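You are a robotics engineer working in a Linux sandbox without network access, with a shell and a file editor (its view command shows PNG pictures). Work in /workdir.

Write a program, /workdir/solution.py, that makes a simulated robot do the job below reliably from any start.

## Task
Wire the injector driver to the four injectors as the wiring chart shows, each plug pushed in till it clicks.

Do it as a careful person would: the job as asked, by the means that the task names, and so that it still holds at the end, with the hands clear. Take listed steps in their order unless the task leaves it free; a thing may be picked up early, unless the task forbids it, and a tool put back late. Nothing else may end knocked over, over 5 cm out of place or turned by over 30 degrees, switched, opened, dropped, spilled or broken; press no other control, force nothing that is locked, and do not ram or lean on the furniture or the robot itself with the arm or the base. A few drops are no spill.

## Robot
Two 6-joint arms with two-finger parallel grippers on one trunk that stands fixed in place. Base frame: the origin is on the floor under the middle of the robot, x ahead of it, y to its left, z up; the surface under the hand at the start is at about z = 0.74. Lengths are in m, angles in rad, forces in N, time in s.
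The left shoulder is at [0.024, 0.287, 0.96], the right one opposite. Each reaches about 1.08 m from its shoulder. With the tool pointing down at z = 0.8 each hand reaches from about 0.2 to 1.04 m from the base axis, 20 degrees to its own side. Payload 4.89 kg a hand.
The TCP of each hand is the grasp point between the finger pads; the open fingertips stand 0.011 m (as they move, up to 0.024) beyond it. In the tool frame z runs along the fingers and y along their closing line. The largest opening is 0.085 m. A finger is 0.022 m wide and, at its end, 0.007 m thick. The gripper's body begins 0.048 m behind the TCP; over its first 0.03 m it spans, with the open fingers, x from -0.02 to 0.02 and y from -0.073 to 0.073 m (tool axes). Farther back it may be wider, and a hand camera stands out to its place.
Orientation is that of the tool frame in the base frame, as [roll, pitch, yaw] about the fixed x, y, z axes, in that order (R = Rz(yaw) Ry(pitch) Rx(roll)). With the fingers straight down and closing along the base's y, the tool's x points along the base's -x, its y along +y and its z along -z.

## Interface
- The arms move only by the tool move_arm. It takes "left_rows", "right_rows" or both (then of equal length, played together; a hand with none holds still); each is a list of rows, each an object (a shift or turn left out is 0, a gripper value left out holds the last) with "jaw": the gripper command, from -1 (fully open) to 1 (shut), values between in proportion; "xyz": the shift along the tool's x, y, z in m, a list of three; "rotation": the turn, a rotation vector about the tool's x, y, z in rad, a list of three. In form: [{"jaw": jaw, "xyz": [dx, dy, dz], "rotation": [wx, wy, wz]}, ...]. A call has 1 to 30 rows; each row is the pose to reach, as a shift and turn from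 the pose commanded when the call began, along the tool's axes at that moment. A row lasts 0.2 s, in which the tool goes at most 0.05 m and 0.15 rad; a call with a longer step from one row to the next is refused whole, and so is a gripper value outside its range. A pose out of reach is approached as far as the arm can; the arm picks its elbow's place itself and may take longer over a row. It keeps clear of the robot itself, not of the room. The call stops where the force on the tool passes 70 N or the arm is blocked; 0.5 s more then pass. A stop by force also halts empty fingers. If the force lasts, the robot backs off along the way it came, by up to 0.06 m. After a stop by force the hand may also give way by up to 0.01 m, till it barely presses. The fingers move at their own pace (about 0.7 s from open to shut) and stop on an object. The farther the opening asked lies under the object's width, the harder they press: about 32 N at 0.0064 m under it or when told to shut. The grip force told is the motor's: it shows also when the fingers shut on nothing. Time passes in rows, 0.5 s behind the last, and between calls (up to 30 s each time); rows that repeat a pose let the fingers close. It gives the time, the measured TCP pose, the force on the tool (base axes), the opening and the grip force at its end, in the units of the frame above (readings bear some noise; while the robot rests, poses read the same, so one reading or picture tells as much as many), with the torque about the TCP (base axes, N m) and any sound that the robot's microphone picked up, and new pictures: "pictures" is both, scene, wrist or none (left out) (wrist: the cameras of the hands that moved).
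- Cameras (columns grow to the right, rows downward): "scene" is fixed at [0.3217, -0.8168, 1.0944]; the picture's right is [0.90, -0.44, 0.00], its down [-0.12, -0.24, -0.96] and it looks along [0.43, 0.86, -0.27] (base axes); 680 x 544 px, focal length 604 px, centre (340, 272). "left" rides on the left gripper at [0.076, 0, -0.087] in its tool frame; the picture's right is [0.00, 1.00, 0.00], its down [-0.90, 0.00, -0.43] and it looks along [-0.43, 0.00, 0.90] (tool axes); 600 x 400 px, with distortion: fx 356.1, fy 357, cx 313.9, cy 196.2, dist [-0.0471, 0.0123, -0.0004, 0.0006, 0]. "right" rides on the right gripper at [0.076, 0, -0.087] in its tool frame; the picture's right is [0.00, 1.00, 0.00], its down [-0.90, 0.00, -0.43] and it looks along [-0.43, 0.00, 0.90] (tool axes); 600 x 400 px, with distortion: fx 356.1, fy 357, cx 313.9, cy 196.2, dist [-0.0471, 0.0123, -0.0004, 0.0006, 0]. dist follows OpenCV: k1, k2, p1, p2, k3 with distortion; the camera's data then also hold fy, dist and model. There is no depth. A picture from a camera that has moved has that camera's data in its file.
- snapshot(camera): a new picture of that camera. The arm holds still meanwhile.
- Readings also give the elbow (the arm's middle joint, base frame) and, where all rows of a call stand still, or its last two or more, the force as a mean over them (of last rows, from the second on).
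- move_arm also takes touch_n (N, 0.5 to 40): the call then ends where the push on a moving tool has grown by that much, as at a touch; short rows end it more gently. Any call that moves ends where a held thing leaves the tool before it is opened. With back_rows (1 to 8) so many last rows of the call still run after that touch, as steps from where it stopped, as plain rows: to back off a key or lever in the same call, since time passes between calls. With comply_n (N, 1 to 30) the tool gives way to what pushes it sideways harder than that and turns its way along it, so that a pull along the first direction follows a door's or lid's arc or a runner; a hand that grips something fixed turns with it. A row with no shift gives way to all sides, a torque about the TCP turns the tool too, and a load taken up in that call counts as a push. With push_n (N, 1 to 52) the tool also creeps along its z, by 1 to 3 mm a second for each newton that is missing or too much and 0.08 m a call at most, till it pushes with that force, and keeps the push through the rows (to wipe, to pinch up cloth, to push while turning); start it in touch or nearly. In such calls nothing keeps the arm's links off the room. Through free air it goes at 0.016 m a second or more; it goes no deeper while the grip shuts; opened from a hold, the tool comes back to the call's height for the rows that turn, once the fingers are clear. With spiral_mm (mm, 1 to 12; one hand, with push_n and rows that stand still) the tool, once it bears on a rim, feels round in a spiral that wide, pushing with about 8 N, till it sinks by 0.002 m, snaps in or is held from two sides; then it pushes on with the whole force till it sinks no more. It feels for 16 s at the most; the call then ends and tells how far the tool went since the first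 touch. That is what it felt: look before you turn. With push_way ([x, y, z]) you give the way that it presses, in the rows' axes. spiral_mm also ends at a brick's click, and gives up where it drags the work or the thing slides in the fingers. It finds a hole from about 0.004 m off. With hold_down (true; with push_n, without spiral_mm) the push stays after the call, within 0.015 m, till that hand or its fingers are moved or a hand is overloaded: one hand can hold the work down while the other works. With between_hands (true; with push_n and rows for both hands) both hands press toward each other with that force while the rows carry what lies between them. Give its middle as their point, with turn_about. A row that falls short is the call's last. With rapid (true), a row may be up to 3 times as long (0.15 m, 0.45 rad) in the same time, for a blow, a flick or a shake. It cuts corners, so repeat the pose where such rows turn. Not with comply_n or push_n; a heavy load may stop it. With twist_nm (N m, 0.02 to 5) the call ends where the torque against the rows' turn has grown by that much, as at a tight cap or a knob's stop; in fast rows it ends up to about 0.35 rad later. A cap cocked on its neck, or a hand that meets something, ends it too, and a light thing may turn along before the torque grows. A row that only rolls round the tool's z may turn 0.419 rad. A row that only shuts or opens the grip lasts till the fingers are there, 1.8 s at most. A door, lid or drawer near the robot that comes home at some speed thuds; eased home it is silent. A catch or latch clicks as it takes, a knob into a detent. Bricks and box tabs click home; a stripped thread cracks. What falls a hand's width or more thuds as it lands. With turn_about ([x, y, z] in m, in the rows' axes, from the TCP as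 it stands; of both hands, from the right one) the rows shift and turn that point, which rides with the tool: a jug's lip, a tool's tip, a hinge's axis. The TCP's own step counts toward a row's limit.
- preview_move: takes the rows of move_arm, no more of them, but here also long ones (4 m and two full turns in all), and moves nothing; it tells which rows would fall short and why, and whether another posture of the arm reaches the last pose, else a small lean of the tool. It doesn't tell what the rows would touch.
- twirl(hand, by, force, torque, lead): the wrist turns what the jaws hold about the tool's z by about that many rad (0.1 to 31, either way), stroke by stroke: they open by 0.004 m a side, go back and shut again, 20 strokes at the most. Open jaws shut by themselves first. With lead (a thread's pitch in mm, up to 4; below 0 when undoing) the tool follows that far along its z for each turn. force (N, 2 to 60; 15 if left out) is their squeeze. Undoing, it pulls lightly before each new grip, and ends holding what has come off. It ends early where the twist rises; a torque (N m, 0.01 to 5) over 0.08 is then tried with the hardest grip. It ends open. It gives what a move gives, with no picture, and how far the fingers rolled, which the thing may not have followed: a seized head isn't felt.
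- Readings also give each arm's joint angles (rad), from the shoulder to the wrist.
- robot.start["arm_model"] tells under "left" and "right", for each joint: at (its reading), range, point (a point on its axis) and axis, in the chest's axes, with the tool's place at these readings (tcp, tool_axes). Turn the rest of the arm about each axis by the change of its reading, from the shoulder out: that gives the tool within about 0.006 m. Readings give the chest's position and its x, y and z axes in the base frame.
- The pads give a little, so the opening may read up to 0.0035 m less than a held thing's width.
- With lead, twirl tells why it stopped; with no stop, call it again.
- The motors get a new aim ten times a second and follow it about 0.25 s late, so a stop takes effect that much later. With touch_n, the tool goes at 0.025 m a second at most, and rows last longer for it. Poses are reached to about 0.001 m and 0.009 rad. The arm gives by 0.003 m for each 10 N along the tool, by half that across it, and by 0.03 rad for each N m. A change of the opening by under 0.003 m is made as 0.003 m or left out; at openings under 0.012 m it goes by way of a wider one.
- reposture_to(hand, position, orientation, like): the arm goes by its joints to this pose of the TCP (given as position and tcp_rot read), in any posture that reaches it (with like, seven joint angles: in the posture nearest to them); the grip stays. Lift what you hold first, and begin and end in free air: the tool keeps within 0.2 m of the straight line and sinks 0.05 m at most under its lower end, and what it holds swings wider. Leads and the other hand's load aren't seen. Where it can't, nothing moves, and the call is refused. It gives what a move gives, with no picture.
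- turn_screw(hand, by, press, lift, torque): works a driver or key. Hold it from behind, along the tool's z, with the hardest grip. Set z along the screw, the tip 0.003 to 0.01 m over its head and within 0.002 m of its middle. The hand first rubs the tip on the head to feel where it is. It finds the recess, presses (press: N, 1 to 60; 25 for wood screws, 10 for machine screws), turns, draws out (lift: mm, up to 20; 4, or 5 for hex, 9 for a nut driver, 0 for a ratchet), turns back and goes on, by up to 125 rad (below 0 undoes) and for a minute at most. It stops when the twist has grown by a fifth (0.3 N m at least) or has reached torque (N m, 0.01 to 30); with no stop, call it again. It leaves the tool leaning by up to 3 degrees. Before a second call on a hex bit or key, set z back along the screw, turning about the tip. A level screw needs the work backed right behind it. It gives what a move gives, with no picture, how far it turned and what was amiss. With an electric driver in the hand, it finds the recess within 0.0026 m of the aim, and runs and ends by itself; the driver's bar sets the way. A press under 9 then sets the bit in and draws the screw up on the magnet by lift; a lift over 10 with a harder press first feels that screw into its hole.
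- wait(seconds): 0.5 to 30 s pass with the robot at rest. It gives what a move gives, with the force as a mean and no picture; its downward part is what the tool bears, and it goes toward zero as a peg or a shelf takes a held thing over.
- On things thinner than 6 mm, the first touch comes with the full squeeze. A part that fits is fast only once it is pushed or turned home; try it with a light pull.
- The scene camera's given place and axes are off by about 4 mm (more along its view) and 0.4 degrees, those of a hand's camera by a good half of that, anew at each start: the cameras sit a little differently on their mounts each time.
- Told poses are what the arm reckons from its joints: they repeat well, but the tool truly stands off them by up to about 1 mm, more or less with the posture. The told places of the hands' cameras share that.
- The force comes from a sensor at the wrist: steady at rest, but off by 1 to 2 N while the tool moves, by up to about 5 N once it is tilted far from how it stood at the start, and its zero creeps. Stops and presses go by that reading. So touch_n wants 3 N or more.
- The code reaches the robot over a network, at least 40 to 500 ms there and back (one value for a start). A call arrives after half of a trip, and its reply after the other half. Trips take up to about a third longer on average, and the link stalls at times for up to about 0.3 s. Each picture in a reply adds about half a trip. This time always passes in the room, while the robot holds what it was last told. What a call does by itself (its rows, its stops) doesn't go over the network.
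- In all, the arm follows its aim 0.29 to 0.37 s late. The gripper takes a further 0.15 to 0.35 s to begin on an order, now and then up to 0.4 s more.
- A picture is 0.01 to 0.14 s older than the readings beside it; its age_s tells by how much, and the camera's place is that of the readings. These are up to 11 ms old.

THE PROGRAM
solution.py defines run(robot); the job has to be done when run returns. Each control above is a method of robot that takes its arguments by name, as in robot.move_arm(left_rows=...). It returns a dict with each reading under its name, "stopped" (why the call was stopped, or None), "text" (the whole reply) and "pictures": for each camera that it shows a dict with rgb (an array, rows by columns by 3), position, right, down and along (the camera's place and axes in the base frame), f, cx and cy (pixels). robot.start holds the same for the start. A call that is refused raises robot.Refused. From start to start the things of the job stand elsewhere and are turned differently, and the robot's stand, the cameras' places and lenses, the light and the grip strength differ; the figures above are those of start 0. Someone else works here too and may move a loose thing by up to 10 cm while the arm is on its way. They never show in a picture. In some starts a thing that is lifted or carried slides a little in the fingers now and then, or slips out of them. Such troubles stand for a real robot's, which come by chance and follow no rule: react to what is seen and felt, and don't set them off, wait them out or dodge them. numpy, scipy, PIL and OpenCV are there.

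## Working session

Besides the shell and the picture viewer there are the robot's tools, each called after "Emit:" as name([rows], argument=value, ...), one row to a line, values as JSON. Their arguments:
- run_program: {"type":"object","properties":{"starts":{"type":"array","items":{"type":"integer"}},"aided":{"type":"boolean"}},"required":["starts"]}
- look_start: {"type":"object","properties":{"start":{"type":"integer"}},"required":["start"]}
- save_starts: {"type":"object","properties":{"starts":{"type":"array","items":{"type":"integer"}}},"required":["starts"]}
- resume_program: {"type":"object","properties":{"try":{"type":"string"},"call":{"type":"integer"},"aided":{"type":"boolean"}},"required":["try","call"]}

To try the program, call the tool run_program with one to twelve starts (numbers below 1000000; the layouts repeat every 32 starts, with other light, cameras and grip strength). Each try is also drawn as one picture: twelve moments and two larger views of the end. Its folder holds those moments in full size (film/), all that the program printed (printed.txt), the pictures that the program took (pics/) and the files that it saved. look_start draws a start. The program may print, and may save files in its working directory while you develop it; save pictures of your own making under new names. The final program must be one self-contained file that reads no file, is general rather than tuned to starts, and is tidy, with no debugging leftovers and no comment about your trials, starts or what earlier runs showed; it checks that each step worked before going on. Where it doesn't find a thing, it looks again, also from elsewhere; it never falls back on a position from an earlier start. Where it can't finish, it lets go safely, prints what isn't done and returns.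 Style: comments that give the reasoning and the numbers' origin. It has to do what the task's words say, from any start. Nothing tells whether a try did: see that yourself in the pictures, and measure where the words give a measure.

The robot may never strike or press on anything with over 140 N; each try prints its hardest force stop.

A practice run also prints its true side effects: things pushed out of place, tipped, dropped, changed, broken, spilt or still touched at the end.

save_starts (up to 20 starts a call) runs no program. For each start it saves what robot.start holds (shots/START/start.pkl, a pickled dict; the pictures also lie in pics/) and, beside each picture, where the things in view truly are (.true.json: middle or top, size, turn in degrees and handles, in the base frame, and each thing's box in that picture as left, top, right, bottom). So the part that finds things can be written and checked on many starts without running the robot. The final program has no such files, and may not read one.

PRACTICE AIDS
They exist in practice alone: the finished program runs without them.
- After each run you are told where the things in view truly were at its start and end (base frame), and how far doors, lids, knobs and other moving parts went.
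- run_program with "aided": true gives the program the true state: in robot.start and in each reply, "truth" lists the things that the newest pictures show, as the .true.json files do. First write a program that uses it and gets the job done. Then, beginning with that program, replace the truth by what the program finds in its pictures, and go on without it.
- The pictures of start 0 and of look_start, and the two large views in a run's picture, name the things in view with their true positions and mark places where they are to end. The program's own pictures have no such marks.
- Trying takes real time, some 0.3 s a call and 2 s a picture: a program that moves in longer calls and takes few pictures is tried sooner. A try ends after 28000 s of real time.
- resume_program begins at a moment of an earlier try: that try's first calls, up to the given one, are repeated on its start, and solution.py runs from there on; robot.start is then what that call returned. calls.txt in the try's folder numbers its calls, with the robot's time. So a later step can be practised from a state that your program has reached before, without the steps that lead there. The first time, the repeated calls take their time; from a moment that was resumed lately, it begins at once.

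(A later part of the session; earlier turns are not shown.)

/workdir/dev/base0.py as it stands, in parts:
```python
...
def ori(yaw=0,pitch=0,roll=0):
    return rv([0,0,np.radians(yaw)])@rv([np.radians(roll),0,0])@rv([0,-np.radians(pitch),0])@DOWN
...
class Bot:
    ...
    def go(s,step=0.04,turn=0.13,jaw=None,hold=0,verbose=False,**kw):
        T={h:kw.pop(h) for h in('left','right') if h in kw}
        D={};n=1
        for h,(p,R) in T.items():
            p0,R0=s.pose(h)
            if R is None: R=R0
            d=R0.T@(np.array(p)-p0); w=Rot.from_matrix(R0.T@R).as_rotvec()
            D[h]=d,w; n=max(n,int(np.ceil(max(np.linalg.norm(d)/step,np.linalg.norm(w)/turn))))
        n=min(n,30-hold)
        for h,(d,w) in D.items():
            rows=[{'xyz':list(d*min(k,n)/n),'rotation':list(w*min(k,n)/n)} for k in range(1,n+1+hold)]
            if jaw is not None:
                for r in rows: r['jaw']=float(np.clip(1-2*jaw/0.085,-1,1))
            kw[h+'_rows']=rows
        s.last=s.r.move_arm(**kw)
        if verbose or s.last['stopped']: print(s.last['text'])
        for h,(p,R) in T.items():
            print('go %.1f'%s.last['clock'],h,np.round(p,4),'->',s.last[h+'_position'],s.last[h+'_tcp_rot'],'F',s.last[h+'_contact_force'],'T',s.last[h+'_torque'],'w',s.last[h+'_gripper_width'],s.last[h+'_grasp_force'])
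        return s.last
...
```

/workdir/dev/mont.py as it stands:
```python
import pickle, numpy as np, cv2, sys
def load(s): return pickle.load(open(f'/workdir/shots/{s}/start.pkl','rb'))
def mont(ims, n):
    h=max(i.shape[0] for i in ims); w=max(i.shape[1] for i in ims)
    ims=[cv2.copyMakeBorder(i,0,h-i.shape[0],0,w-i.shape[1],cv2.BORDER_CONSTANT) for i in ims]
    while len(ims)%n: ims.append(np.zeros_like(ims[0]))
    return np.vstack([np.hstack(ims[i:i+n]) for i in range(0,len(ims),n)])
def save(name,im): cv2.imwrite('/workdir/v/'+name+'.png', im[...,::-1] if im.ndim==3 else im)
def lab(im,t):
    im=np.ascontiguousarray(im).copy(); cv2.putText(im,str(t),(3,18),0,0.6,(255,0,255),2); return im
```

```bash
cd /workdir; ls runs/003_start0 runs/003_start0/pics; cat runs/003_start0/calls.txt | cut -c1-200| head -20; grep ^go runs/003_start0/printed.txt | head -24; cat >> dev/mont.py <<'E'
import glob, json, os
def pic(path):
    d=json.load(open(path[:-4]+'.json'))
    for k in('position','right','down','along','dist'):
        if k in d: d[k]=np.array(d[k],float)
    d['rgb']=cv2.imread(path)[...,::-1].copy(); d['name']=os.path.basename(path)[:-4]
    return d
def rundir(n): return glob.glob('/workdir/runs/%03d_*'%n)[0]
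def P(n,name): return pic(rundir(n)+'/pics/'+name+'.png')
def pics(n,cam='*'): return [pic(p) for p in sorted(glob.glob(rundir(n)+f'/pics/*_{cam}.png'))]
E
cd dev; python3 -c "
from mont import *
L=pics(3,'left');R=pics(3,'right')
save('a',mont([lab(p['rgb'],p['name']) for p in L[1:10]],3))
save('b',mont([lab(p['rgb'],p['name']) for p in R[1:10]],3))
save('c',mont([lab(p['rgb'],p['name']) for p in L[-6:]+R[-6:]],3))
"
```

```text
runs/003_start0:
calls.txt
film
film.png
pics
printed.txt
solution.py

runs/003_start0/pics:
000_left.json
000_left.png
000_right.json
000_right.png
000_scene.json
000_scene.png
001_left.json
001_left.png
001_right.json
001_right.png
001_scene.json
001_scene.png
002_left.json
002_left.png
002_right.json
002_right.png
002_scene.json
002_scene.png
003_left.json
003_left.png
003_right.json
003_right.png
003_scene.json
003_scene.png
004_left.json
004_left.png
004_right.json
004_right.png
005_left.json
005_left.png
007_left.json
007_left.png
008_right.json
008_right.png
009_left.json
009_left.png
009_right.json
009_right.png
011_left.json
011_left.png
011_right.json
011_right.png
012_left.json
012_left.png
012_right.json
012_right.png
012_scene.json
012_scene.png
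013_left.json
013_left.png
013_right.json
013_right.png
013_scene.json
013_scene.png
014_left.json
014_left.png
014_right.json
014_right.png
014_scene.json
014_scene.png
015_left.json
015_left.png
015_right.json
015_right.png
015_scene.json
015_scene.png
016_left.json
016_left.png
016_right.json
016_right.png
016_scene.json
016_scene.png
017_left.json
017_left.png
017_right.json
017_right.png
017_scene.json
017_scene.png
018_left.json
018_left.png
018_right.json
018_right.png
018_scene.json
018_scene.png
019_left.json
019_left.png
019_right.json
019_right.png
019_scene.json
019_scene.png
1 1.8 s move_arm
2 3.4 s move_arm
3 4.8 s move_arm
4 7.0 s move_arm
5 9.9 s move_arm
6 12.0 s move_arm
7 14.7 s move_arm
8 17.0 s move_arm
9 18.7 s move_arm
10 22.3 s move_arm
11 24.1 s move_arm
12 26.1 s move_arm
13 28.2 s move_arm
14 30.2 s move_arm
15 31.8 s move_arm
16 35.5 s move_arm
17 37.3 s move_arm
go 1.8 left [0.6556 0.12   0.9533] -> [0.655, 0.1205, 0.9542] [3.138, 0.435, 3.141] F [0.2, -1.2, -0.8] T [0.19, -0.01, 0.08] w 0.0852 0.1
go 1.8 right [ 0.6556 -0.2     0.9533] -> [0.6548, -0.1999, 0.9534] [3.142, 0.429, 3.138] F [-1.9, 0.4, 0.6] T [-0.05, -0.19, 0.01] w 0.0852 0.2
go 3.4 left [0.7353 0.1    0.8722] -> [0.7358, 0.0999, 0.8712] [-3.14, 0.782, -3.138] F [0.7, -0.6, -0.8] T [0.11, -0.02, 0.08] w 0.0852 0.1
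go 3.4 right [ 0.7353 -0.2     0.9122] -> [0.735, -0.2001, 0.9128] [3.141, 0.791, -3.138] F [-2.6, 0.7, 0.1] T [-0.07, -0.23, -0.07] w 0.0852 0.0
go 4.8 left [0.7753 0.1    0.8422] -> [0.7754, 0.0991, 0.8431] [-3.14, 0.785, -3.138] F [1.0, -0.7, -1.4] T [0.12, -0.05, 0.08] w 0.0852 0.1
go 4.8 right [ 0.7755 -0.2     0.9023] -> [0.7762, -0.1994, 0.902] [-3.142, 0.869, -3.138] F [-3.3, 0.3, 0.5] T [-0.03, -0.23, -0.04] w 0.0852 0.1
go 7.0 left [0.7598 0.1424 0.8422] -> [0.7603, 0.1429, 0.8424] [3.14, 0.794, 2.611] F [0.4, -1.3, -0.4] T [0.2, -0.03, 0.09] w 0.0852 0.1
go 7.0 right [ 0.76   -0.2423  0.9023] -> [0.7599, -0.2427, 0.9022] [-3.135, 0.878, -2.618] F [-2.0, 1.7, 0.1] T [-0.16, -0.15, -0.28] w 0.0852 0.0
go 9.9 left [0.7598 0.0576 0.8422] -> [0.76, 0.058, 0.8414] [3.138, 0.785, -2.62] F [1.0, -0.8, -1.1] T [0.15, 0.0, 0.14] w 0.0852 0.0
go 12.0 left [0.7559 0.2    0.8856] -> [0.7555, 0.1989, 0.8858] [-3.14, 0.26, 3.14] F [0.7, -0.4, -0.7] T [0.11, 0.08, 0.02] w 0.0852 0.0
go 14.7 right [ 0.76   -0.1577  0.9023] -> [0.7597, -0.1583, 0.9017] [-3.14, 0.873, 2.621] F [-3.6, 0.4, 0.4] T [0.01, -0.29, 0.16] w 0.0852 0.1
go 17.0 left [0.79   0.1    0.8475] -> [0.7904, 0.0994, 0.8474] [3.135, 0.175, -3.14] F [-0.4, -0.1, -0.9] T [0.01, -0.06, 0.01] w 0.0852 0.1
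go 17.0 right [ 0.79   -0.2     0.9275] -> [0.7896, -0.1998, 0.9276] [3.138, 0.176, 3.141] F [-1.9, 0.8, 0.0] T [-0.13, -0.24, -0.02] w 0.0852 0.1
go 18.7 left [0.856 0.1   0.913] -> [0.8559, 0.1003, 0.9132] [-3.136, -0.002, -3.14] F [-0.5, 0.5, -0.2] T [-0.07, -0.05, 0.0] w 0.0852 0.1
go 18.7 right [ 0.856 -0.2    0.963] -> [0.8565, -0.1998, 0.9628] [-3.134, -0.002, -3.141] F [-1.1, 0.9, 0.2] T [-0.14, -0.15, -0.01] w 0.0852 0.1
go 22.3 left [0.603 0.17  0.9  ] -> [0.6029, 0.1712, 0.899] [-3.136, -0.002, -1.605] F [0.7, 0.0, -0.1] T [0.01, 0.14, 0.0] w 0.0852 0.1
go 22.3 right [ 0.586 -0.344  0.95 ] -> [0.5854, -0.3437, 0.9489] [3.135, -0.005, 1.536] F [-0.5, 0.5, -0.2] T [-0.08, -0.05, 0.0] w 0.0852 0.0
go 24.1 left [0.603 0.17  0.8  ] -> [0.6032, 0.1708, 0.8001] [3.14, 0.0, -1.607] F [0.8, -0.2, -0.3] T [0.04, 0.13, 0.02] w 0.0852 0.1
go 24.1 right [ 0.586 -0.344  0.8  ] -> [0.5856, -0.3444, 0.8007] [-3.138, 0.003, 1.536] F [-0.7, 1.1, 0.4] T [-0.16, -0.1, 0.01] w 0.0852 0.1
go 26.1 left [0.603 0.17  0.8  ] -> [0.6028, 0.1697, 0.8002] [-3.141, 0.0, -1.607] F [0.8, -0.6, 0.1] T [0.09, 0.14, 0.0] w 0.0352 0.0
go 26.1 right [ 0.586 -0.344  0.8  ] -> [0.5857, -0.3434, 0.7996] [-3.141, -0.004, 1.536] F [-0.6, -0.2, -0.4] T [0.03, -0.1, 0.01] w 0.0356 0.0
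go 28.2 left [0.603 0.17  0.767] -> [0.6026, 0.1698, 0.7666] [-3.141, 0.0, -1.607] F [0.1, -0.5, 0.7] T [0.09, 0.06, 0.0] w 0.0352 0.0
go 28.2 right [ 0.586 -0.344  0.767] -> [0.5862, -0.344, 0.7674] [-3.141, -0.004, 1.536] F [-0.5, 0.9, 0.1] T [-0.14, -0.05, 0.02] w 0.0356 0.1
go 30.2 left [0.603 0.17  0.767] -> [0.6035, 0.1706, 0.7677] [-3.14, -0.002, -1.607] F [1.3, -1.0, 1.9] T [0.01, -0.02, 0.01] w 0.016 32.2
```

View /workdir/v/a.png

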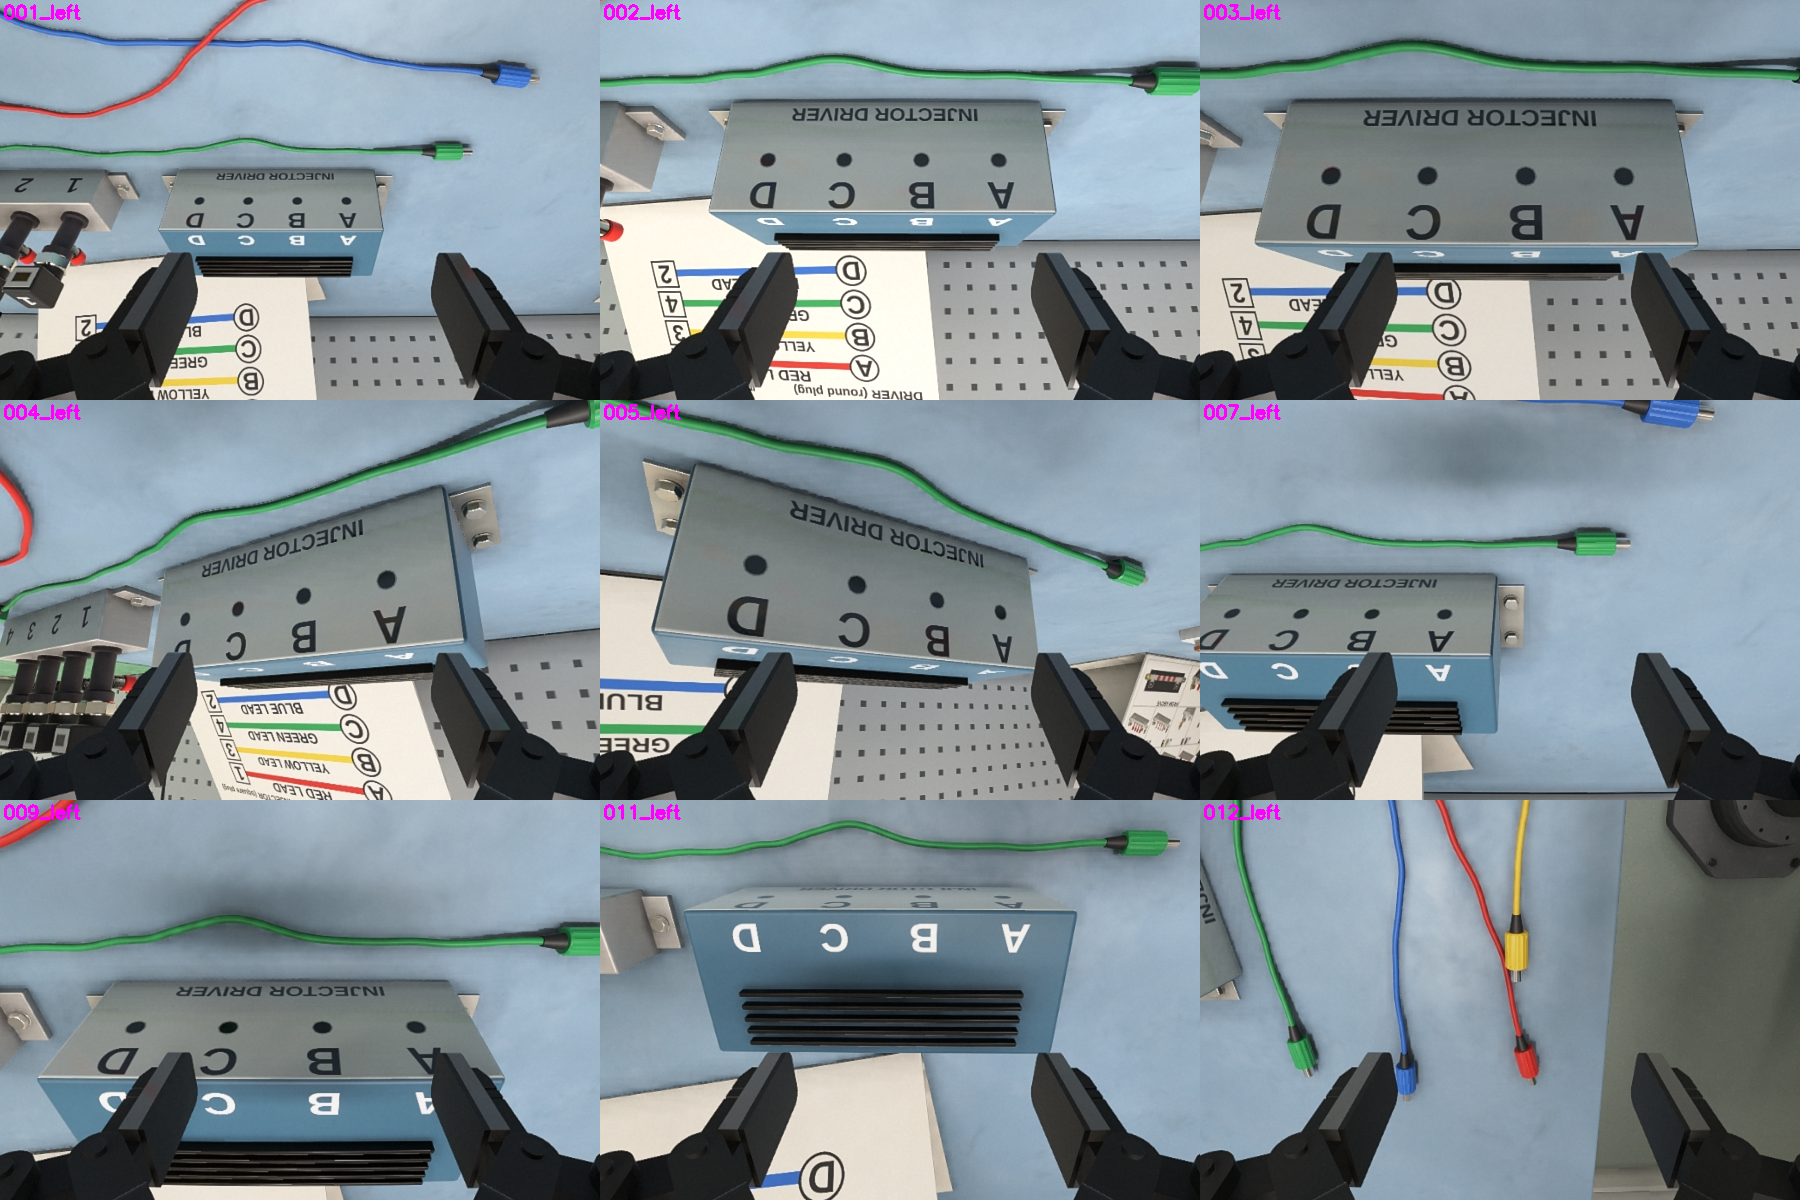

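View /workdir/v/b.png

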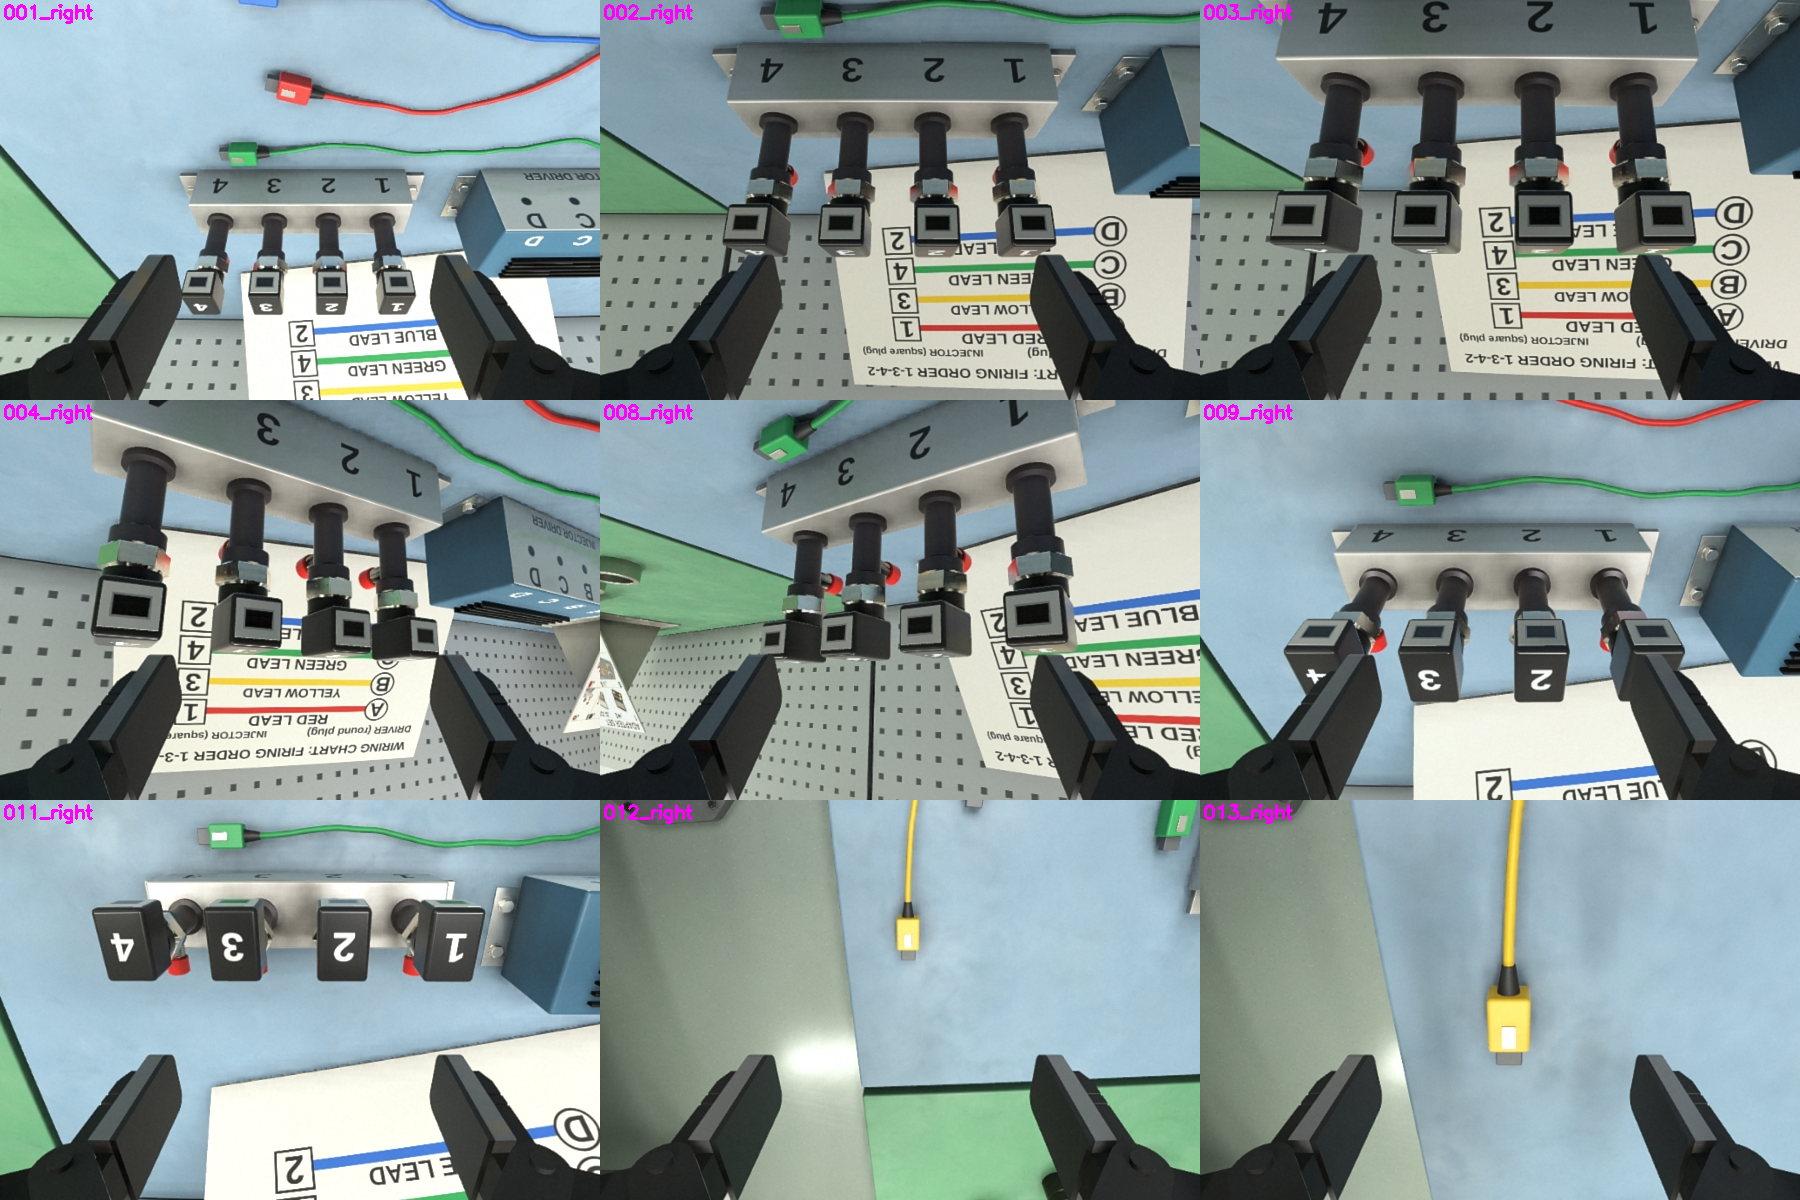

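View /workdir/v/c.png

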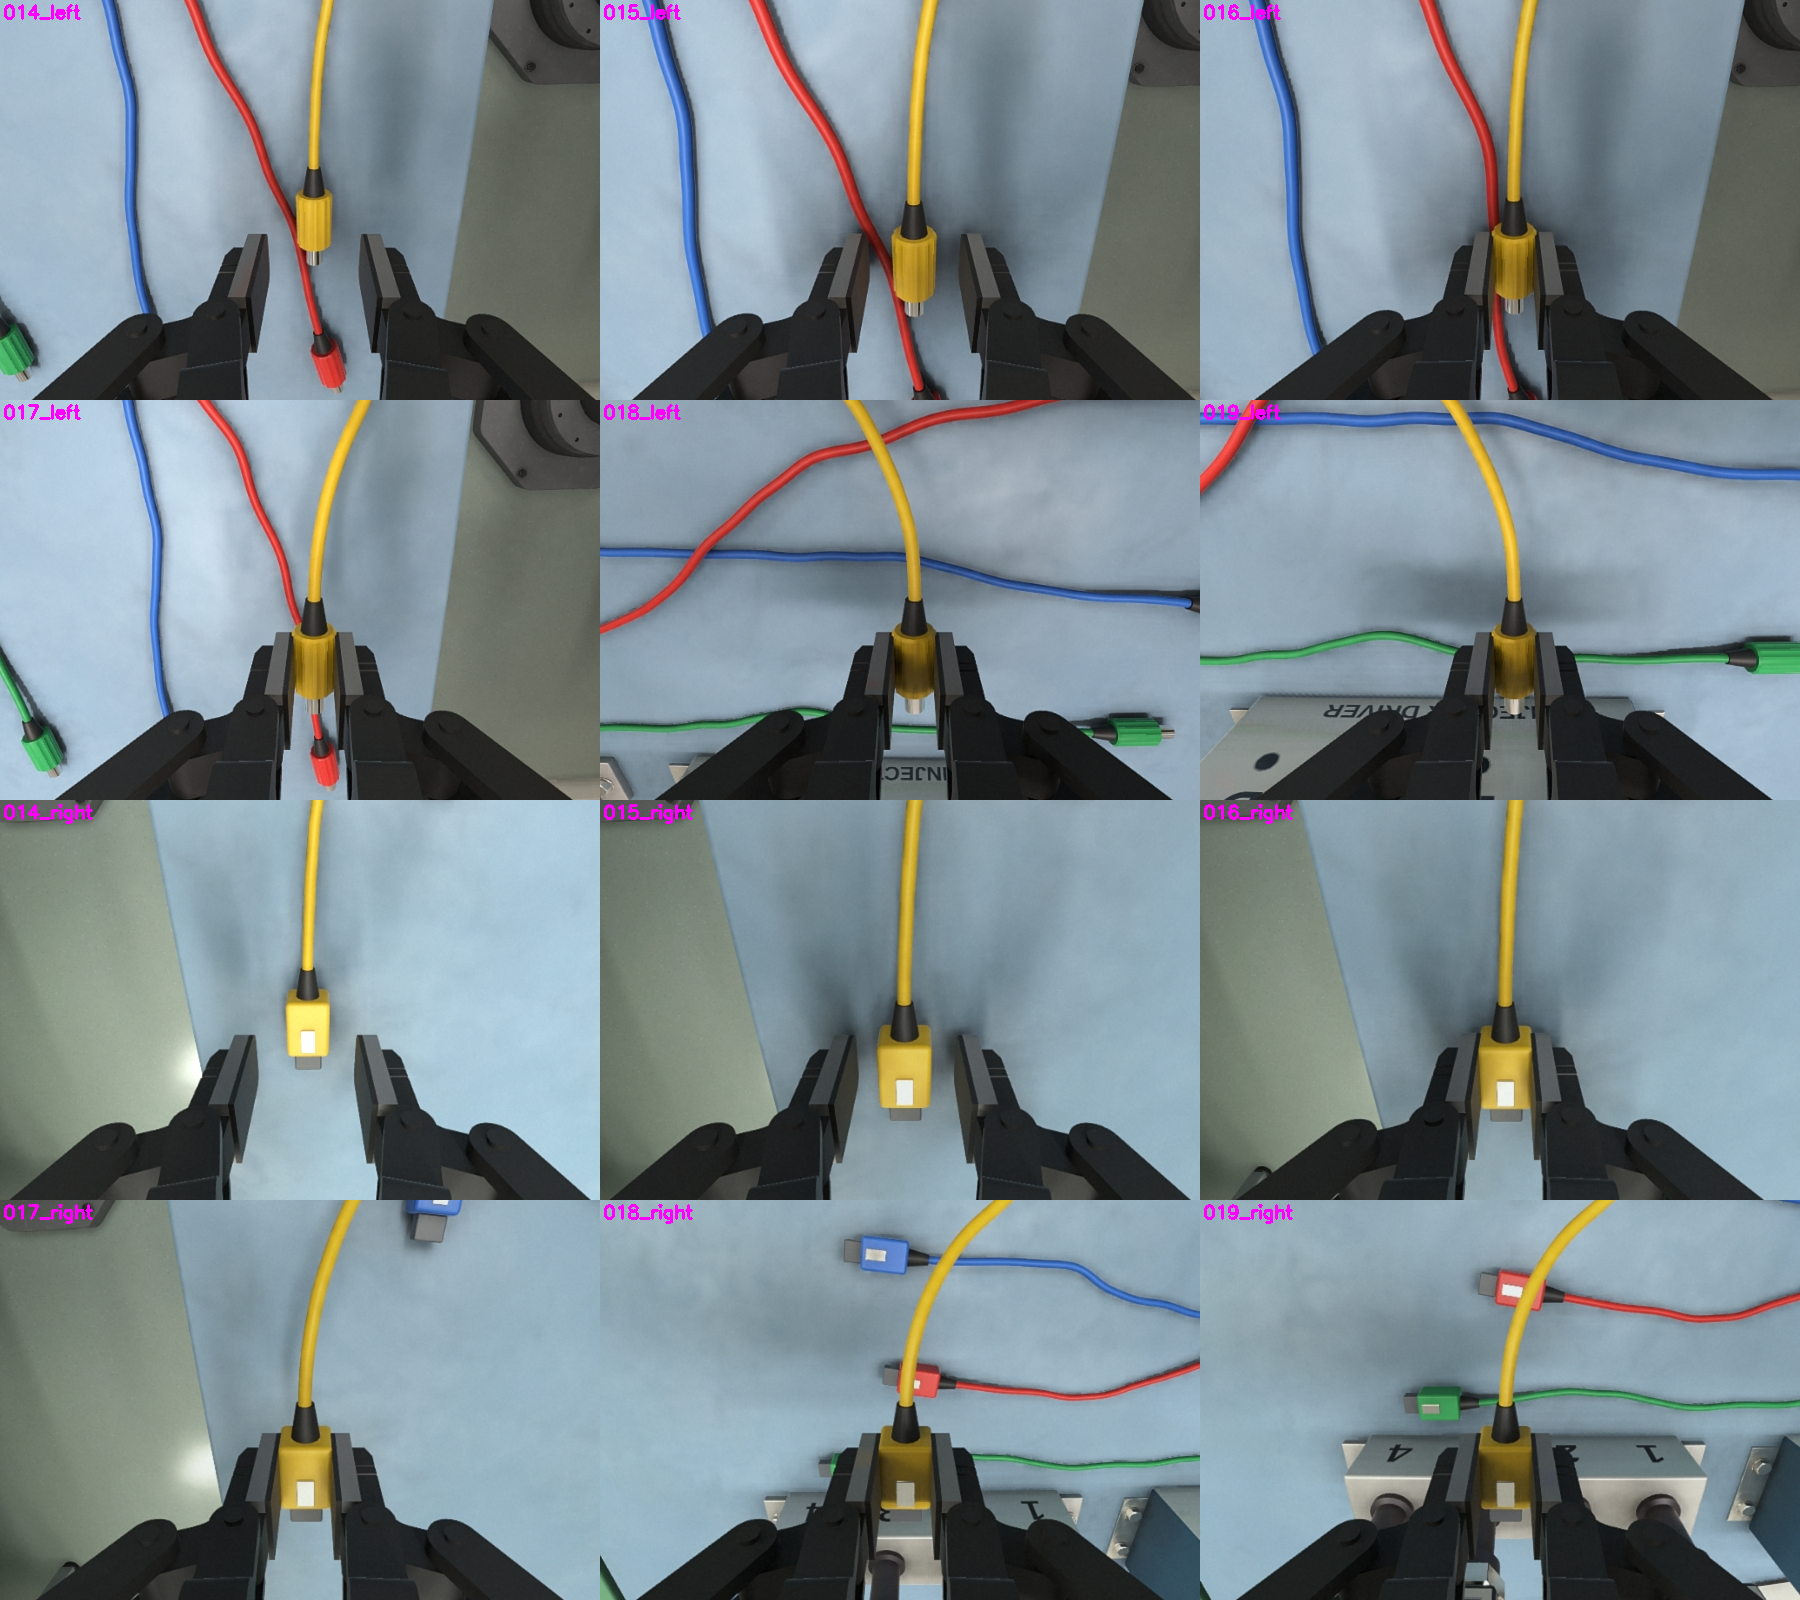

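```bash
cd /workdir/dev; cat > geo.py <<'E'
from mont import *
from scipy.optimize import least_squares
from scipy.spatial.transform import Rotation as Rot
def rv(v): return Rot.from_rotvec(v).as_matrix()
class Cam:
    def __init__(s,p,corr=np.zeros(6)):
        s.p=p; s.rgb=p['rgb']
        R=np.column_stack([p['right'],p['down'],p['along']]); R=Rot.from_matrix(R).as_matrix()
        s.c=np.array(p['position'])+R@corr[:3]; s.R=R@rv(corr[3:])
        s.K=np.array([[p['f'],0,p['cx']],[0,p.get('fy',p['f']),p['cy']],[0,0,1]]); s.d=np.array(p.get('dist',np.zeros(5)),float)
    def proj(s,X):
        q=(np.asarray(X)-s.c)@s.R; x=q[...,0]/q[...,2]; y=q[...,1]/q[...,2]
        r=x*x+y*y;k1,k2,p1,p2,k3=s.d; g=1+r*(k1+r*(k2+r*k3))
        return np.stack([(x*g+2*p1*x*y+p2*(r+2*x*x))*s.K[0,0]+s.K[0,2],(y*g+p1*(r+2*y*y)+2*p2*x*y)*s.K[1,1]+s.K[1,2]],-1)
    def ray(s,uv):
        q=cv2.undistortPoints(np.array(uv,float).reshape(-1,1,2),s.K,s.d).reshape(-1,2)
        return np.c_[q,np.ones(len(q))]@s.R.T
    def hit(s,uv,n,d):
        r=s.ray(uv); n=np.array(n); return s.c+r*((d-s.c@n)/(r@n))[:,None]
    def flat(s,o,u,v,w,h):
        X=np.array(o)+np.arange(w)[None,:,None]*np.array(u)+np.arange(h)[:,None,None]*np.array(v)
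        m=s.proj(X).astype(np.float32); return cv2.remap(s.rgb,m[...,0],m[...,1],cv2.INTER_CUBIC)
def blob(rgb,uv,r=22):
    g=cv2.cvtColor(rgb,cv2.COLOR_RGB2GRAY).astype(np.float32); u,v=uv
    w=cv2.resize(cv2.getRectSubPix(g,(2*r+1,2*r+1),(u,v)),None,fx=5,fy=5,interpolation=cv2.INTER_CUBIC); c=5*r+2
    d=w[c-8:c+8,c-8:c+8].mean(); t=d+25
    for i in range(3):
        n,l=cv2.connectedComponents((w<t).astype(np.uint8)); m=(l==l[c,c]).astype(np.uint8)
        ring=cv2.dilate(m,np.ones((25,25)))-cv2.dilate(m,np.ones((13,13))); t=(d+np.median(w[ring>0]))/2
    y,x=np.nonzero(m); return np.array([u+(x.mean()-c)/5,v+(y.mean()-c)/5])
E
cat > m1.py <<'E'
from geo import *
obs={'left':{'001':[(346,201),(297,201),(248,201),(199,201)],'002':[(398,160),(321,160),(244,160),(167,160)],'003':[(423,176),(325,176),(227,176),(131,175)],'004':[(386,179),(303,196),(238,209),(185,219)],'005':[(400,212),(336,200),(257,184),(156,165)],'007':[(244,214),(171,214),(101,214),(32,213)],'009':[(415,227),(322,227),(228,227),(136,227)]},
'right':{'001':[(396,281),(331,281),(265,281),(200,280)],'002':[(432,223),(337,223),(242,222),(149,222)],'003':[(466,217),(344,216),(220,216),(98,215)],'004':[(424,235),(351,228),(259,219),(133,207)],'008':[(431,216),(318,226),(235,234),(171,240)],'009':[(453,234),(340,233),(228,233),(117,233)]}}
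C={}
for h,O in obs.items():
    D=[(P(3,k+'_'+h),np.array([blob(P(3,k+'_'+h)['rgb'],uv) for uv in v])) for k,v in O.items()]
    def res(x):
        return np.concatenate([(Cam(p,x[:6]).proj(x[6:].reshape(4,3))-u).ravel()/0.4 for p,u in D]+[x[:3]/0.0025,x[3:6]/0.005])
    x0=np.r_[np.zeros(6),np.array([[.82,(.16 if h=='left' else -.14)-.045*i,.8] for i in range(4)]).ravel()]
    r=least_squares(res,x0,x_scale=0.001); print(h,r.x[:6].round(4)); print(r.x[6:].reshape(4,3).round(5)); print((r.fun[:-6]*.4).reshape(-1,8).round(2)); C[h]=r.x
    print(np.sqrt(np.diag(np.linalg.inv(r.jac.T@r.jac))).round(4))
pickle.dump(C,open('c0.pkl','wb'))
ims=[]
for h,k in(('left','003'),('right','003')):
    x=C[h];X=x[6:].reshape(4,3);c=X.mean(0);u=(X[3]-X[0]);u/=np.linalg.norm(u);s=0.000125
    im=Cam(P(3,k+'_'+h),x[:6]).flat(c-u*.11+[0,0,.03],u*s,[0,0,-s],1760,640 if h=='left' else 400)
    for i in range(0,1760,80): im[:8,i]=255,0,0; im[236:244,i]=255,0,0
    for i in range(0,im.shape[0],40): im[i,872:888]=255,0,0
    ims.append(im)
save('a',np.vstack(ims))
E
python3 m1.py
```

```text
left [-0.0008 -0.0003 -0.0059  0.0077  0.001  -0.0058]
[[0.81473 0.15126 0.78352]
 [0.81484 0.10298 0.78377]
 [0.81504 0.05477 0.78397]
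 [0.81528 0.00659 0.78421]]
[[ 0.19 -0.11  0.08 -0.14  0.01 -0.14 -0.08 -0.07]
 [ 0.47  0.08  0.15  0.01 -0.13 -0.03 -0.39 -0.03]
 [-0.67 -0.13 -0.71 -0.17 -0.77 -0.15 -0.74 -0.12]
 [-0.16 -0.26  0.04  0.05  0.27  0.3   0.46  0.61]
 [-0.32  0.55 -0.28  0.3  -0.15  0.13  0.07 -0.14]
 [-0.03 -0.27 -0.09 -0.29 -0.18 -0.27 -0.26 -0.2 ]
 [ 0.47  0.06  0.8   0.05  1.03  0.09  1.1   0.23]]
[0.0004 0.0004 0.0004 0.0011 0.0011 0.0014 0.0002 0.0004 0.0004 0.0002
 0.0004 0.0004 0.0002 0.0004 0.0004 0.0003 0.0004 0.0003]
right [ 0.0023  0.0004  0.0032  0.0011  0.002  -0.0006]
[[ 0.81474 -0.13058  0.8689 ]
 [ 0.81445 -0.18458  0.86901]
 [ 0.8145  -0.23848  0.86907]
 [ 0.81466 -0.29245  0.86904]]
[[-0.24 -0.21 -0.35 -0.28 -0.31 -0.34 -0.38 -0.3 ]
 [ 0.58  0.82  0.18  0.79 -0.03  0.75 -0.28  0.74]
 [-0.31 -0.09 -0.59 -0.13 -0.81 -0.15 -0.93 -0.21]
 [-0.46 -0.08 -0.07 -0.07  0.22  0.01  0.38 -0.03]
 [-0.71 -0.69 -0.16 -0.37  0.42 -0.27  0.91 -0.17]
 [ 1.01  0.23  0.87  0.02  0.61 -0.01  0.51  0.06]]
[0.0006 0.0004 0.0008 0.0013 0.0015 0.0025 0.0002 0.0005 0.0004 0.0002
 0.0005 0.0004 0.0002 0.0005 0.0004 0.0003 0.0006 0.0004]
```

View /workdir/v/a.png

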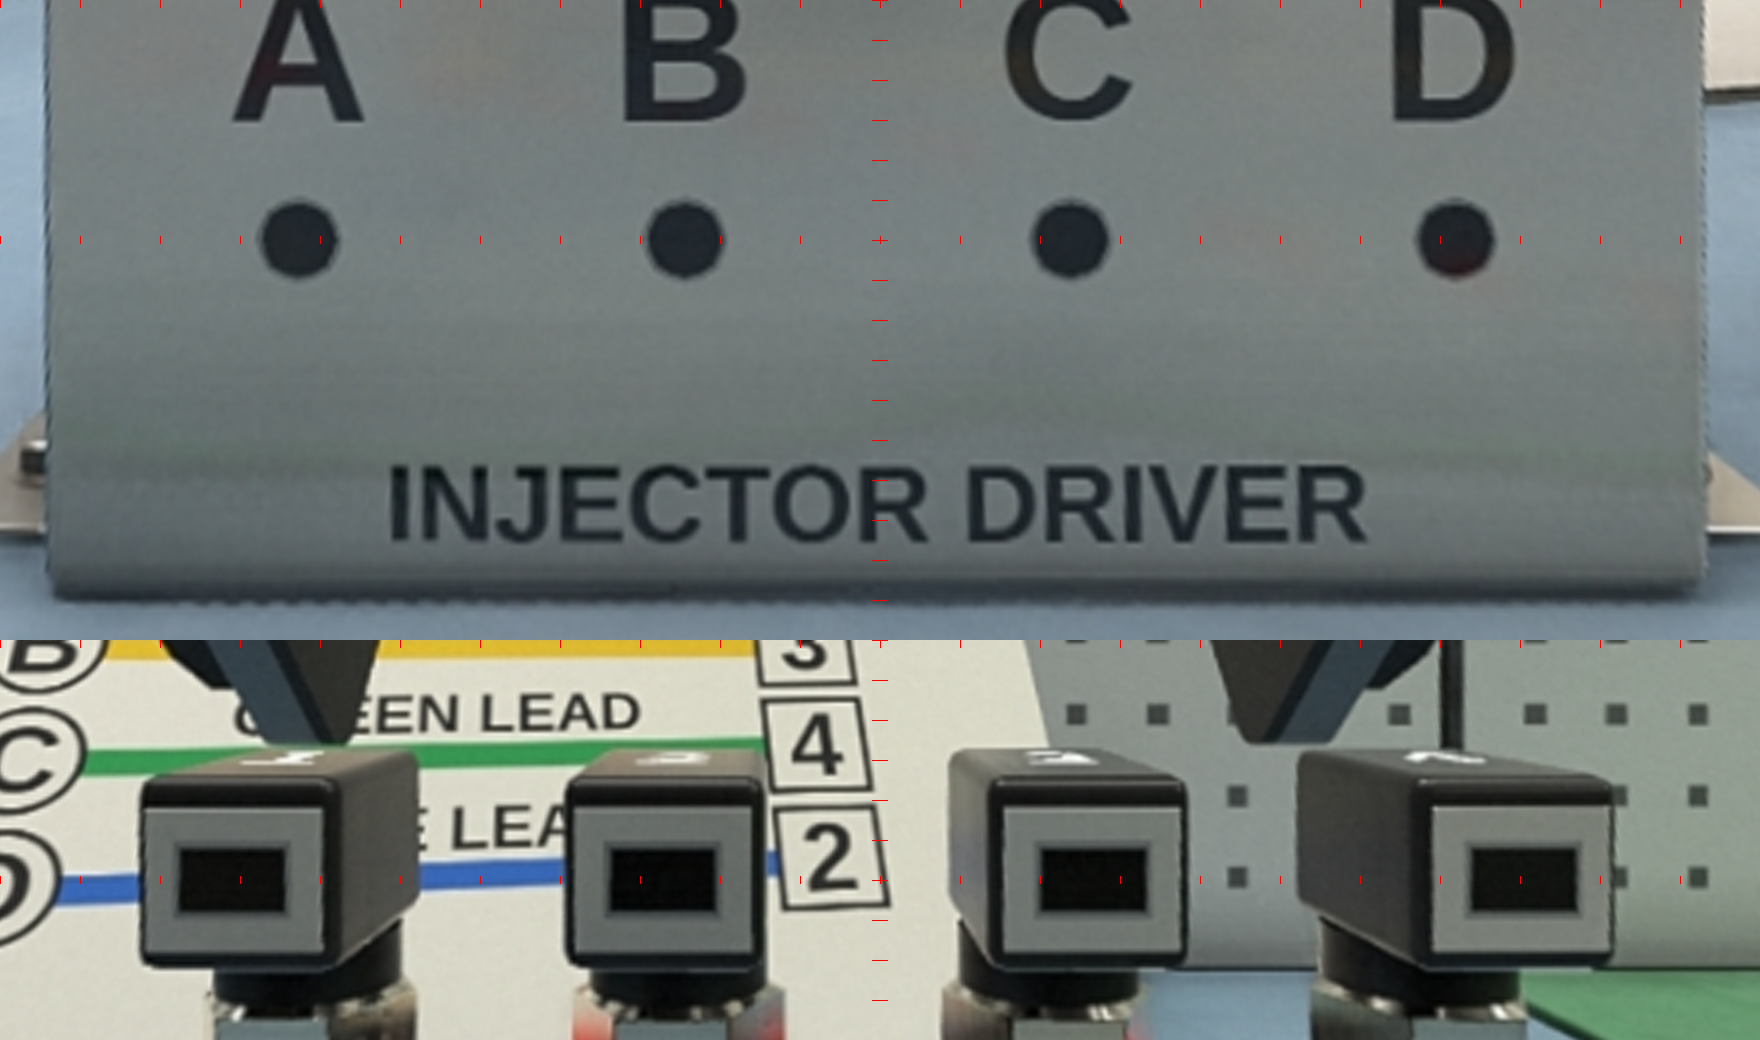

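```bash
cd /workdir; python3 - <<'E'
s=open('dev/base0.py').read()
s=s.replace("if verbose or s.last['stopped']: print(s.last['text'])","""ex=[l for l in s.last['text'].split('\\n') if not l.startswith(('clock','left_','right_','chest','left joints','right joints'))]
        if ex: print('   ',ex,s.last['stopped'])
        if verbose: print([k for k in s.last])""")
s=s.replace("'F',s.last[h+'_contact_force']","'F',s.last.get(h+'_mean force',s.last[h+'_contact_force'])")
open('dev/base0.py','w').write(s)
E
cat dev/base0.py > solution.py; cat >> solution.py <<'E'
def run(robot):
    b=Bot(robot)
    for h,y,z in(('left',0.103,0.7838+0.0195),('right',-0.2385,0.869+0.0187)):
        b.go(**{h:([0.78,y,z],ori())},pictures='wrist',hold=3)
        for x in np.arange(0.786,0.8075,0.002):
            b.go(**{h:([x,y,z],ori())},hold=3)
            if abs(b.last[h+'_contact_force'][0])>25: break
        b.go(**{h:([x,y,z],ori())},hold=3,pictures='both',verbose=True)
E
```

```text
(no output)
```

Emit:
resume_program(try="003_start0", call=17, aided=true)

```text
start 0: the program ran to its end; ended at 73 s after 21 calls; force stops 0; side effects: wr yellow lead a is still touched; wr yellow lead b is still touched; picture: runs/004_start0/film.png
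truly, at the start (base frame, m): red injector lead middle [0.679, 0.026, 0.744]; red round plug middle [0.598, 0.265, 0.748], turned 12.0 degrees; red square plug middle [0.715, -0.212, 0.748], turned 164.0 degrees; yellow injector lead middle [0.595, -0.088, 0.743]; yellow round plug middle [0.603, 0.17, 0.748], turned -2.0 degrees; yellow square plug middle [0.586, -0.344, 0.748], turned 178.0 degrees; green injector lead middle [0.786, -0.007, 0.743]; green round plug middle [0.784, 0.251, 0.748], turned 0.0 degrees; green square plug middle [0.787, -0.264, 0.748], turned -180.0 degrees; blue injector lead middle [0.672, 0.023, 0.743]; blue round plug middle [0.7, 0.279, 0.748], turned -7.0 degrees; blue square plug middle [0.639, -0.232, 0.748], turned 173.0 degrees
truly, at the end (base frame, m): red injector lead middle [0.67, 0.027, 0.744]; red round plug middle [0.6, 0.269, 0.748], turned 8.0 degrees; red square plug middle [0.716, -0.213, 0.748], turned 171.0 degrees; yellow injector lead middle [0.701, -0.07, 0.795]; yellow round plug middle [0.791, 0.102, 0.784], turned -90.0 degrees; yellow square plug middle [0.801, -0.237, 0.868], turned -90.0 degrees; green injector lead middle [0.786, -0.007, 0.743]; green round plug middle [0.784, 0.251, 0.748], turned 0.0 degrees; green square plug middle [0.787, -0.264, 0.748], turned -180.0 degrees; blue injector lead middle [0.672, 0.023, 0.743]; blue round plug middle [0.7, 0.279, 0.748], turned -7.0 degrees; blue square plug middle [0.639, -0.232, 0.748], turned 173.0 degrees; wiring chart middle [1.087, -0.083, 0.873], turned -79.0 degrees; yellow inlet cap middle [0.733, 0.515, 0.749], turned -90.0 degrees
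s z of", 'chest position', 'chest axes', 'truth', 'pictures']
go 52.1 left [0.798  0.103  0.8033] -> [0.7979, 0.1027, 0.8023] [-3.138, -0.004, -3.14] F [-31.85, 1.93, 0.01] T [0.08, 0.69, -0.03] w 0.0156 31.7
go 54.7 right [ 0.78   -0.2385  0.8877] -> [0.7809, -0.2385, 0.8874] [-3.138, 0.0, -3.14] F [-0.62, 0.68, -0.52] T [-0.11, -0.14, -0.01] w 0.018 31.4
go 56.4 right [ 0.786  -0.2385  0.8877] -> [0.7862, -0.2381, 0.8868] [-3.138, 0.0, -3.14] F [-0.5, 0.46, -0.22] T [-0.06, -0.11, -0.01] w 0.018 31.8
go 58.0 right [ 0.788  -0.2385  0.8877] -> [0.7884, -0.2383, 0.8879] [3.137, 0.005, -3.14] F [-0.57, 1.17, -0.53] T [-0.22, -0.11, -0.01] w 0.018 31.8
go 59.6 right [ 0.79   -0.2385  0.8877] -> [0.7895, -0.2391, 0.8876] [3.14, -0.007, -3.139] F [-0.67, 0.62, -0.17] T [-0.11, -0.09, -0.01] w 0.018 31.1
go 61.2 right [ 0.792  -0.2385  0.8877] -> [0.7912, -0.238, 0.887] [-3.14, -0.002, 3.134] F [-2.47, 1.27, -2.6] T [-0.17, 0.01, 0.0] w 0.018 32.0
go 62.8 right [ 0.794  -0.2385  0.8877] -> [0.7934, -0.2375, 0.8872] [3.135, -0.005, -3.138] F [-7.68, 2.78, -3.99] T [0.03, 0.11, 0.05] w 0.018 31.9
go 64.4 right [ 0.796  -0.2385  0.8877] -> [0.795, -0.2375, 0.8868] [-3.141, 0.002, -3.138] F [-9.26, 4.58, -6.26] T [0.01, 0.27, 0.09] w 0.018 31.8
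go 66.0 right [ 0.798  -0.2385  0.8877] -> [0.7958, -0.2372, 0.887] [-3.142, -0.009, 3.141] F [-14.8, 6.67, -6.38] T [0.08, 0.24, 0.14] w 0.018 31.6
    ['heard: snap'] None
go 67.7 right [ 0.8    -0.2385  0.8877] -> [0.8002, -0.238, 0.8869] [3.136, 0.0, -3.133] F [-13.39, 10.21, -7.66] T [0.09, 0.28, 0.15] w 0.018 31.7
go 69.2 right [ 0.802  -0.2385  0.8877] -> [0.8004, -0.2377, 0.887] [-3.14, -0.005, 3.14] F [-18.45, 9.72, -7.99] T [0.18, 0.38, 0.17] w 0.018 32.1
go 70.8 right [ 0.804  -0.2385  0.8877] -> [0.8005, -0.2379, 0.8871] [3.138, -0.009, 3.14] F [-28.86, 12.44, -8.0] T [0.19, 0.53, 0.17] w 0.018 31.9
['stopped', 'text', 'clock', 'left_position', 'left_tcp_rot', 'left_contact_force', 'left_mean force', 'left_torque', 'left_gripper_width', 'left_grasp_force', 'left_joint angles', 'left_elbow', 'right_position', 'right_tcp_rot', 'right_contact_force', 'right_mean force', 'right_torque', 'right_gripper_width', 'right_grasp_force', 'right_joint angles', 'right_elbow', "right joints allow a turn about the tool's z of", 'chest position', 'chest axes', 'truth', 'pictures']
go 72.5 right [ 0.804  -0.2385  0.8877] -> [0.8006, -0.2378, 0.8871] [-3.138, -0.009, 3.14] F [-38.68, 12.96, -8.39] T [0.24, 0.62, 0.14] w 0.018 31.9
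```

```bash
cd /workdir; head -12 runs/004_start0/printed.txt | cut -c1-200; ls runs/004_start0/pics/*.png; cd dev; python3 -c "
from mont import *
L=pics(4,'left');R=pics(4,'right')
save('a',mont([lab(cv2.resize(p['rgb'][170:,200:430],None,fx=3.5,fy=3.5,interpolation=cv2.INTER_CUBIC),p['name']) for p in L[-2:]+R[-2:]],2))
"
```

```text
go 39.1 left [0.78   0.103  0.8033] -> [0.7795, 0.1028, 0.8036] [3.14, 0.0, -3.14] F [0.61, -0.01, -0.54] T [-0.02, 0.1, 0.02] w 0.016 31.8
go 40.8 left [0.786  0.103  0.8033] -> [0.7866, 0.103, 0.8029] [3.14, 0.0, -3.14] F [-0.12, 0.15, -1.06] T [-0.09, -0.02, 0.02] w 0.016 31.5
go 42.5 left [0.788  0.103  0.8033] -> [0.7879, 0.1033, 0.8034] [-3.136, -0.004, 3.135] F [-0.37, -0.19, -0.84] T [0.02, -0.09, 0.01] w 0.016 31.8
go 44.1 left [0.79   0.103  0.8033] -> [0.7901, 0.103, 0.8035] [3.14, 0.0, -3.14] F [-0.21, -0.21, -0.81] T [0.05, 0.0, 0.0] w 0.016 31.9
go 45.7 left [0.792  0.103  0.8033] -> [0.7913, 0.1026, 0.8031] [3.14, -0.004, -3.14] F [-3.09, -0.56, -0.09] T [0.05, 0.14, -0.01] w 0.016 31.0
go 47.3 left [0.794  0.103  0.8033] -> [0.7913, 0.1027, 0.8031] [-3.14, -0.005, -3.142] F [-10.28, 0.03, 1.85] T [0.12, 0.25, -0.01] w 0.016 31.8
go 48.9 left [0.796  0.103  0.8033] -> [0.7915, 0.1027, 0.8032] [3.14, -0.012, 3.14] F [-23.92, 1.68, 4.1] T [0.08, 0.44, -0.01] w 0.016 32.0
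go 50.5 left [0.798  0.103  0.8033] -> [0.7949, 0.1028, 0.8025] [3.136, -0.01, 3.138] F [-33.45, 1.87, 2.34] T [0.12, 0.64, -0.01] w 0.0156 32.0
['stopped', 'text', 'clock', 'left_position', 'left_tcp_rot', 'left_contact_force', 'left_mean force', 'left_torque', 'left_gripper_width', 'left_grasp_force', 'left_joint angles', 'left_elbow', 'righ
go 52.1 left [0.798  0.103  0.8033] -> [0.7979, 0.1027, 0.8023] [-3.138, -0.004, -3.14] F [-31.85, 1.93, 0.01] T [0.08, 0.69, -0.03] w 0.0156 31.7
go 54.7 right [ 0.78   -0.2385  0.8877] -> [0.7809, -0.2385, 0.8874] [-3.138, 0.0, -3.14] F [-0.62, 0.68, -0.52] T [-0.11, -0.14, -0.01] w 0.018 31.4
go 56.4 right [ 0.786  -0.2385  0.8877] -> [0.7862, -0.2381, 0.8868] [-3.138, 0.0, -3.14] F [-0.5, 0.46, -0.22] T [-0.06, -0.11, -0.01] w 0.018 31.8
runs/004_start0/pics/024_left.png
runs/004_start0/pics/024_right.png
runs/004_start0/pics/024_scene.png
runs/004_start0/pics/025_left.png
runs/004_start0/pics/035_left.png
runs/004_start0/pics/035_scene.png
runs/004_start0/pics/036_right.png
runs/004_start0/pics/050_right.png
runs/004_start0/pics/050_scene.png
```

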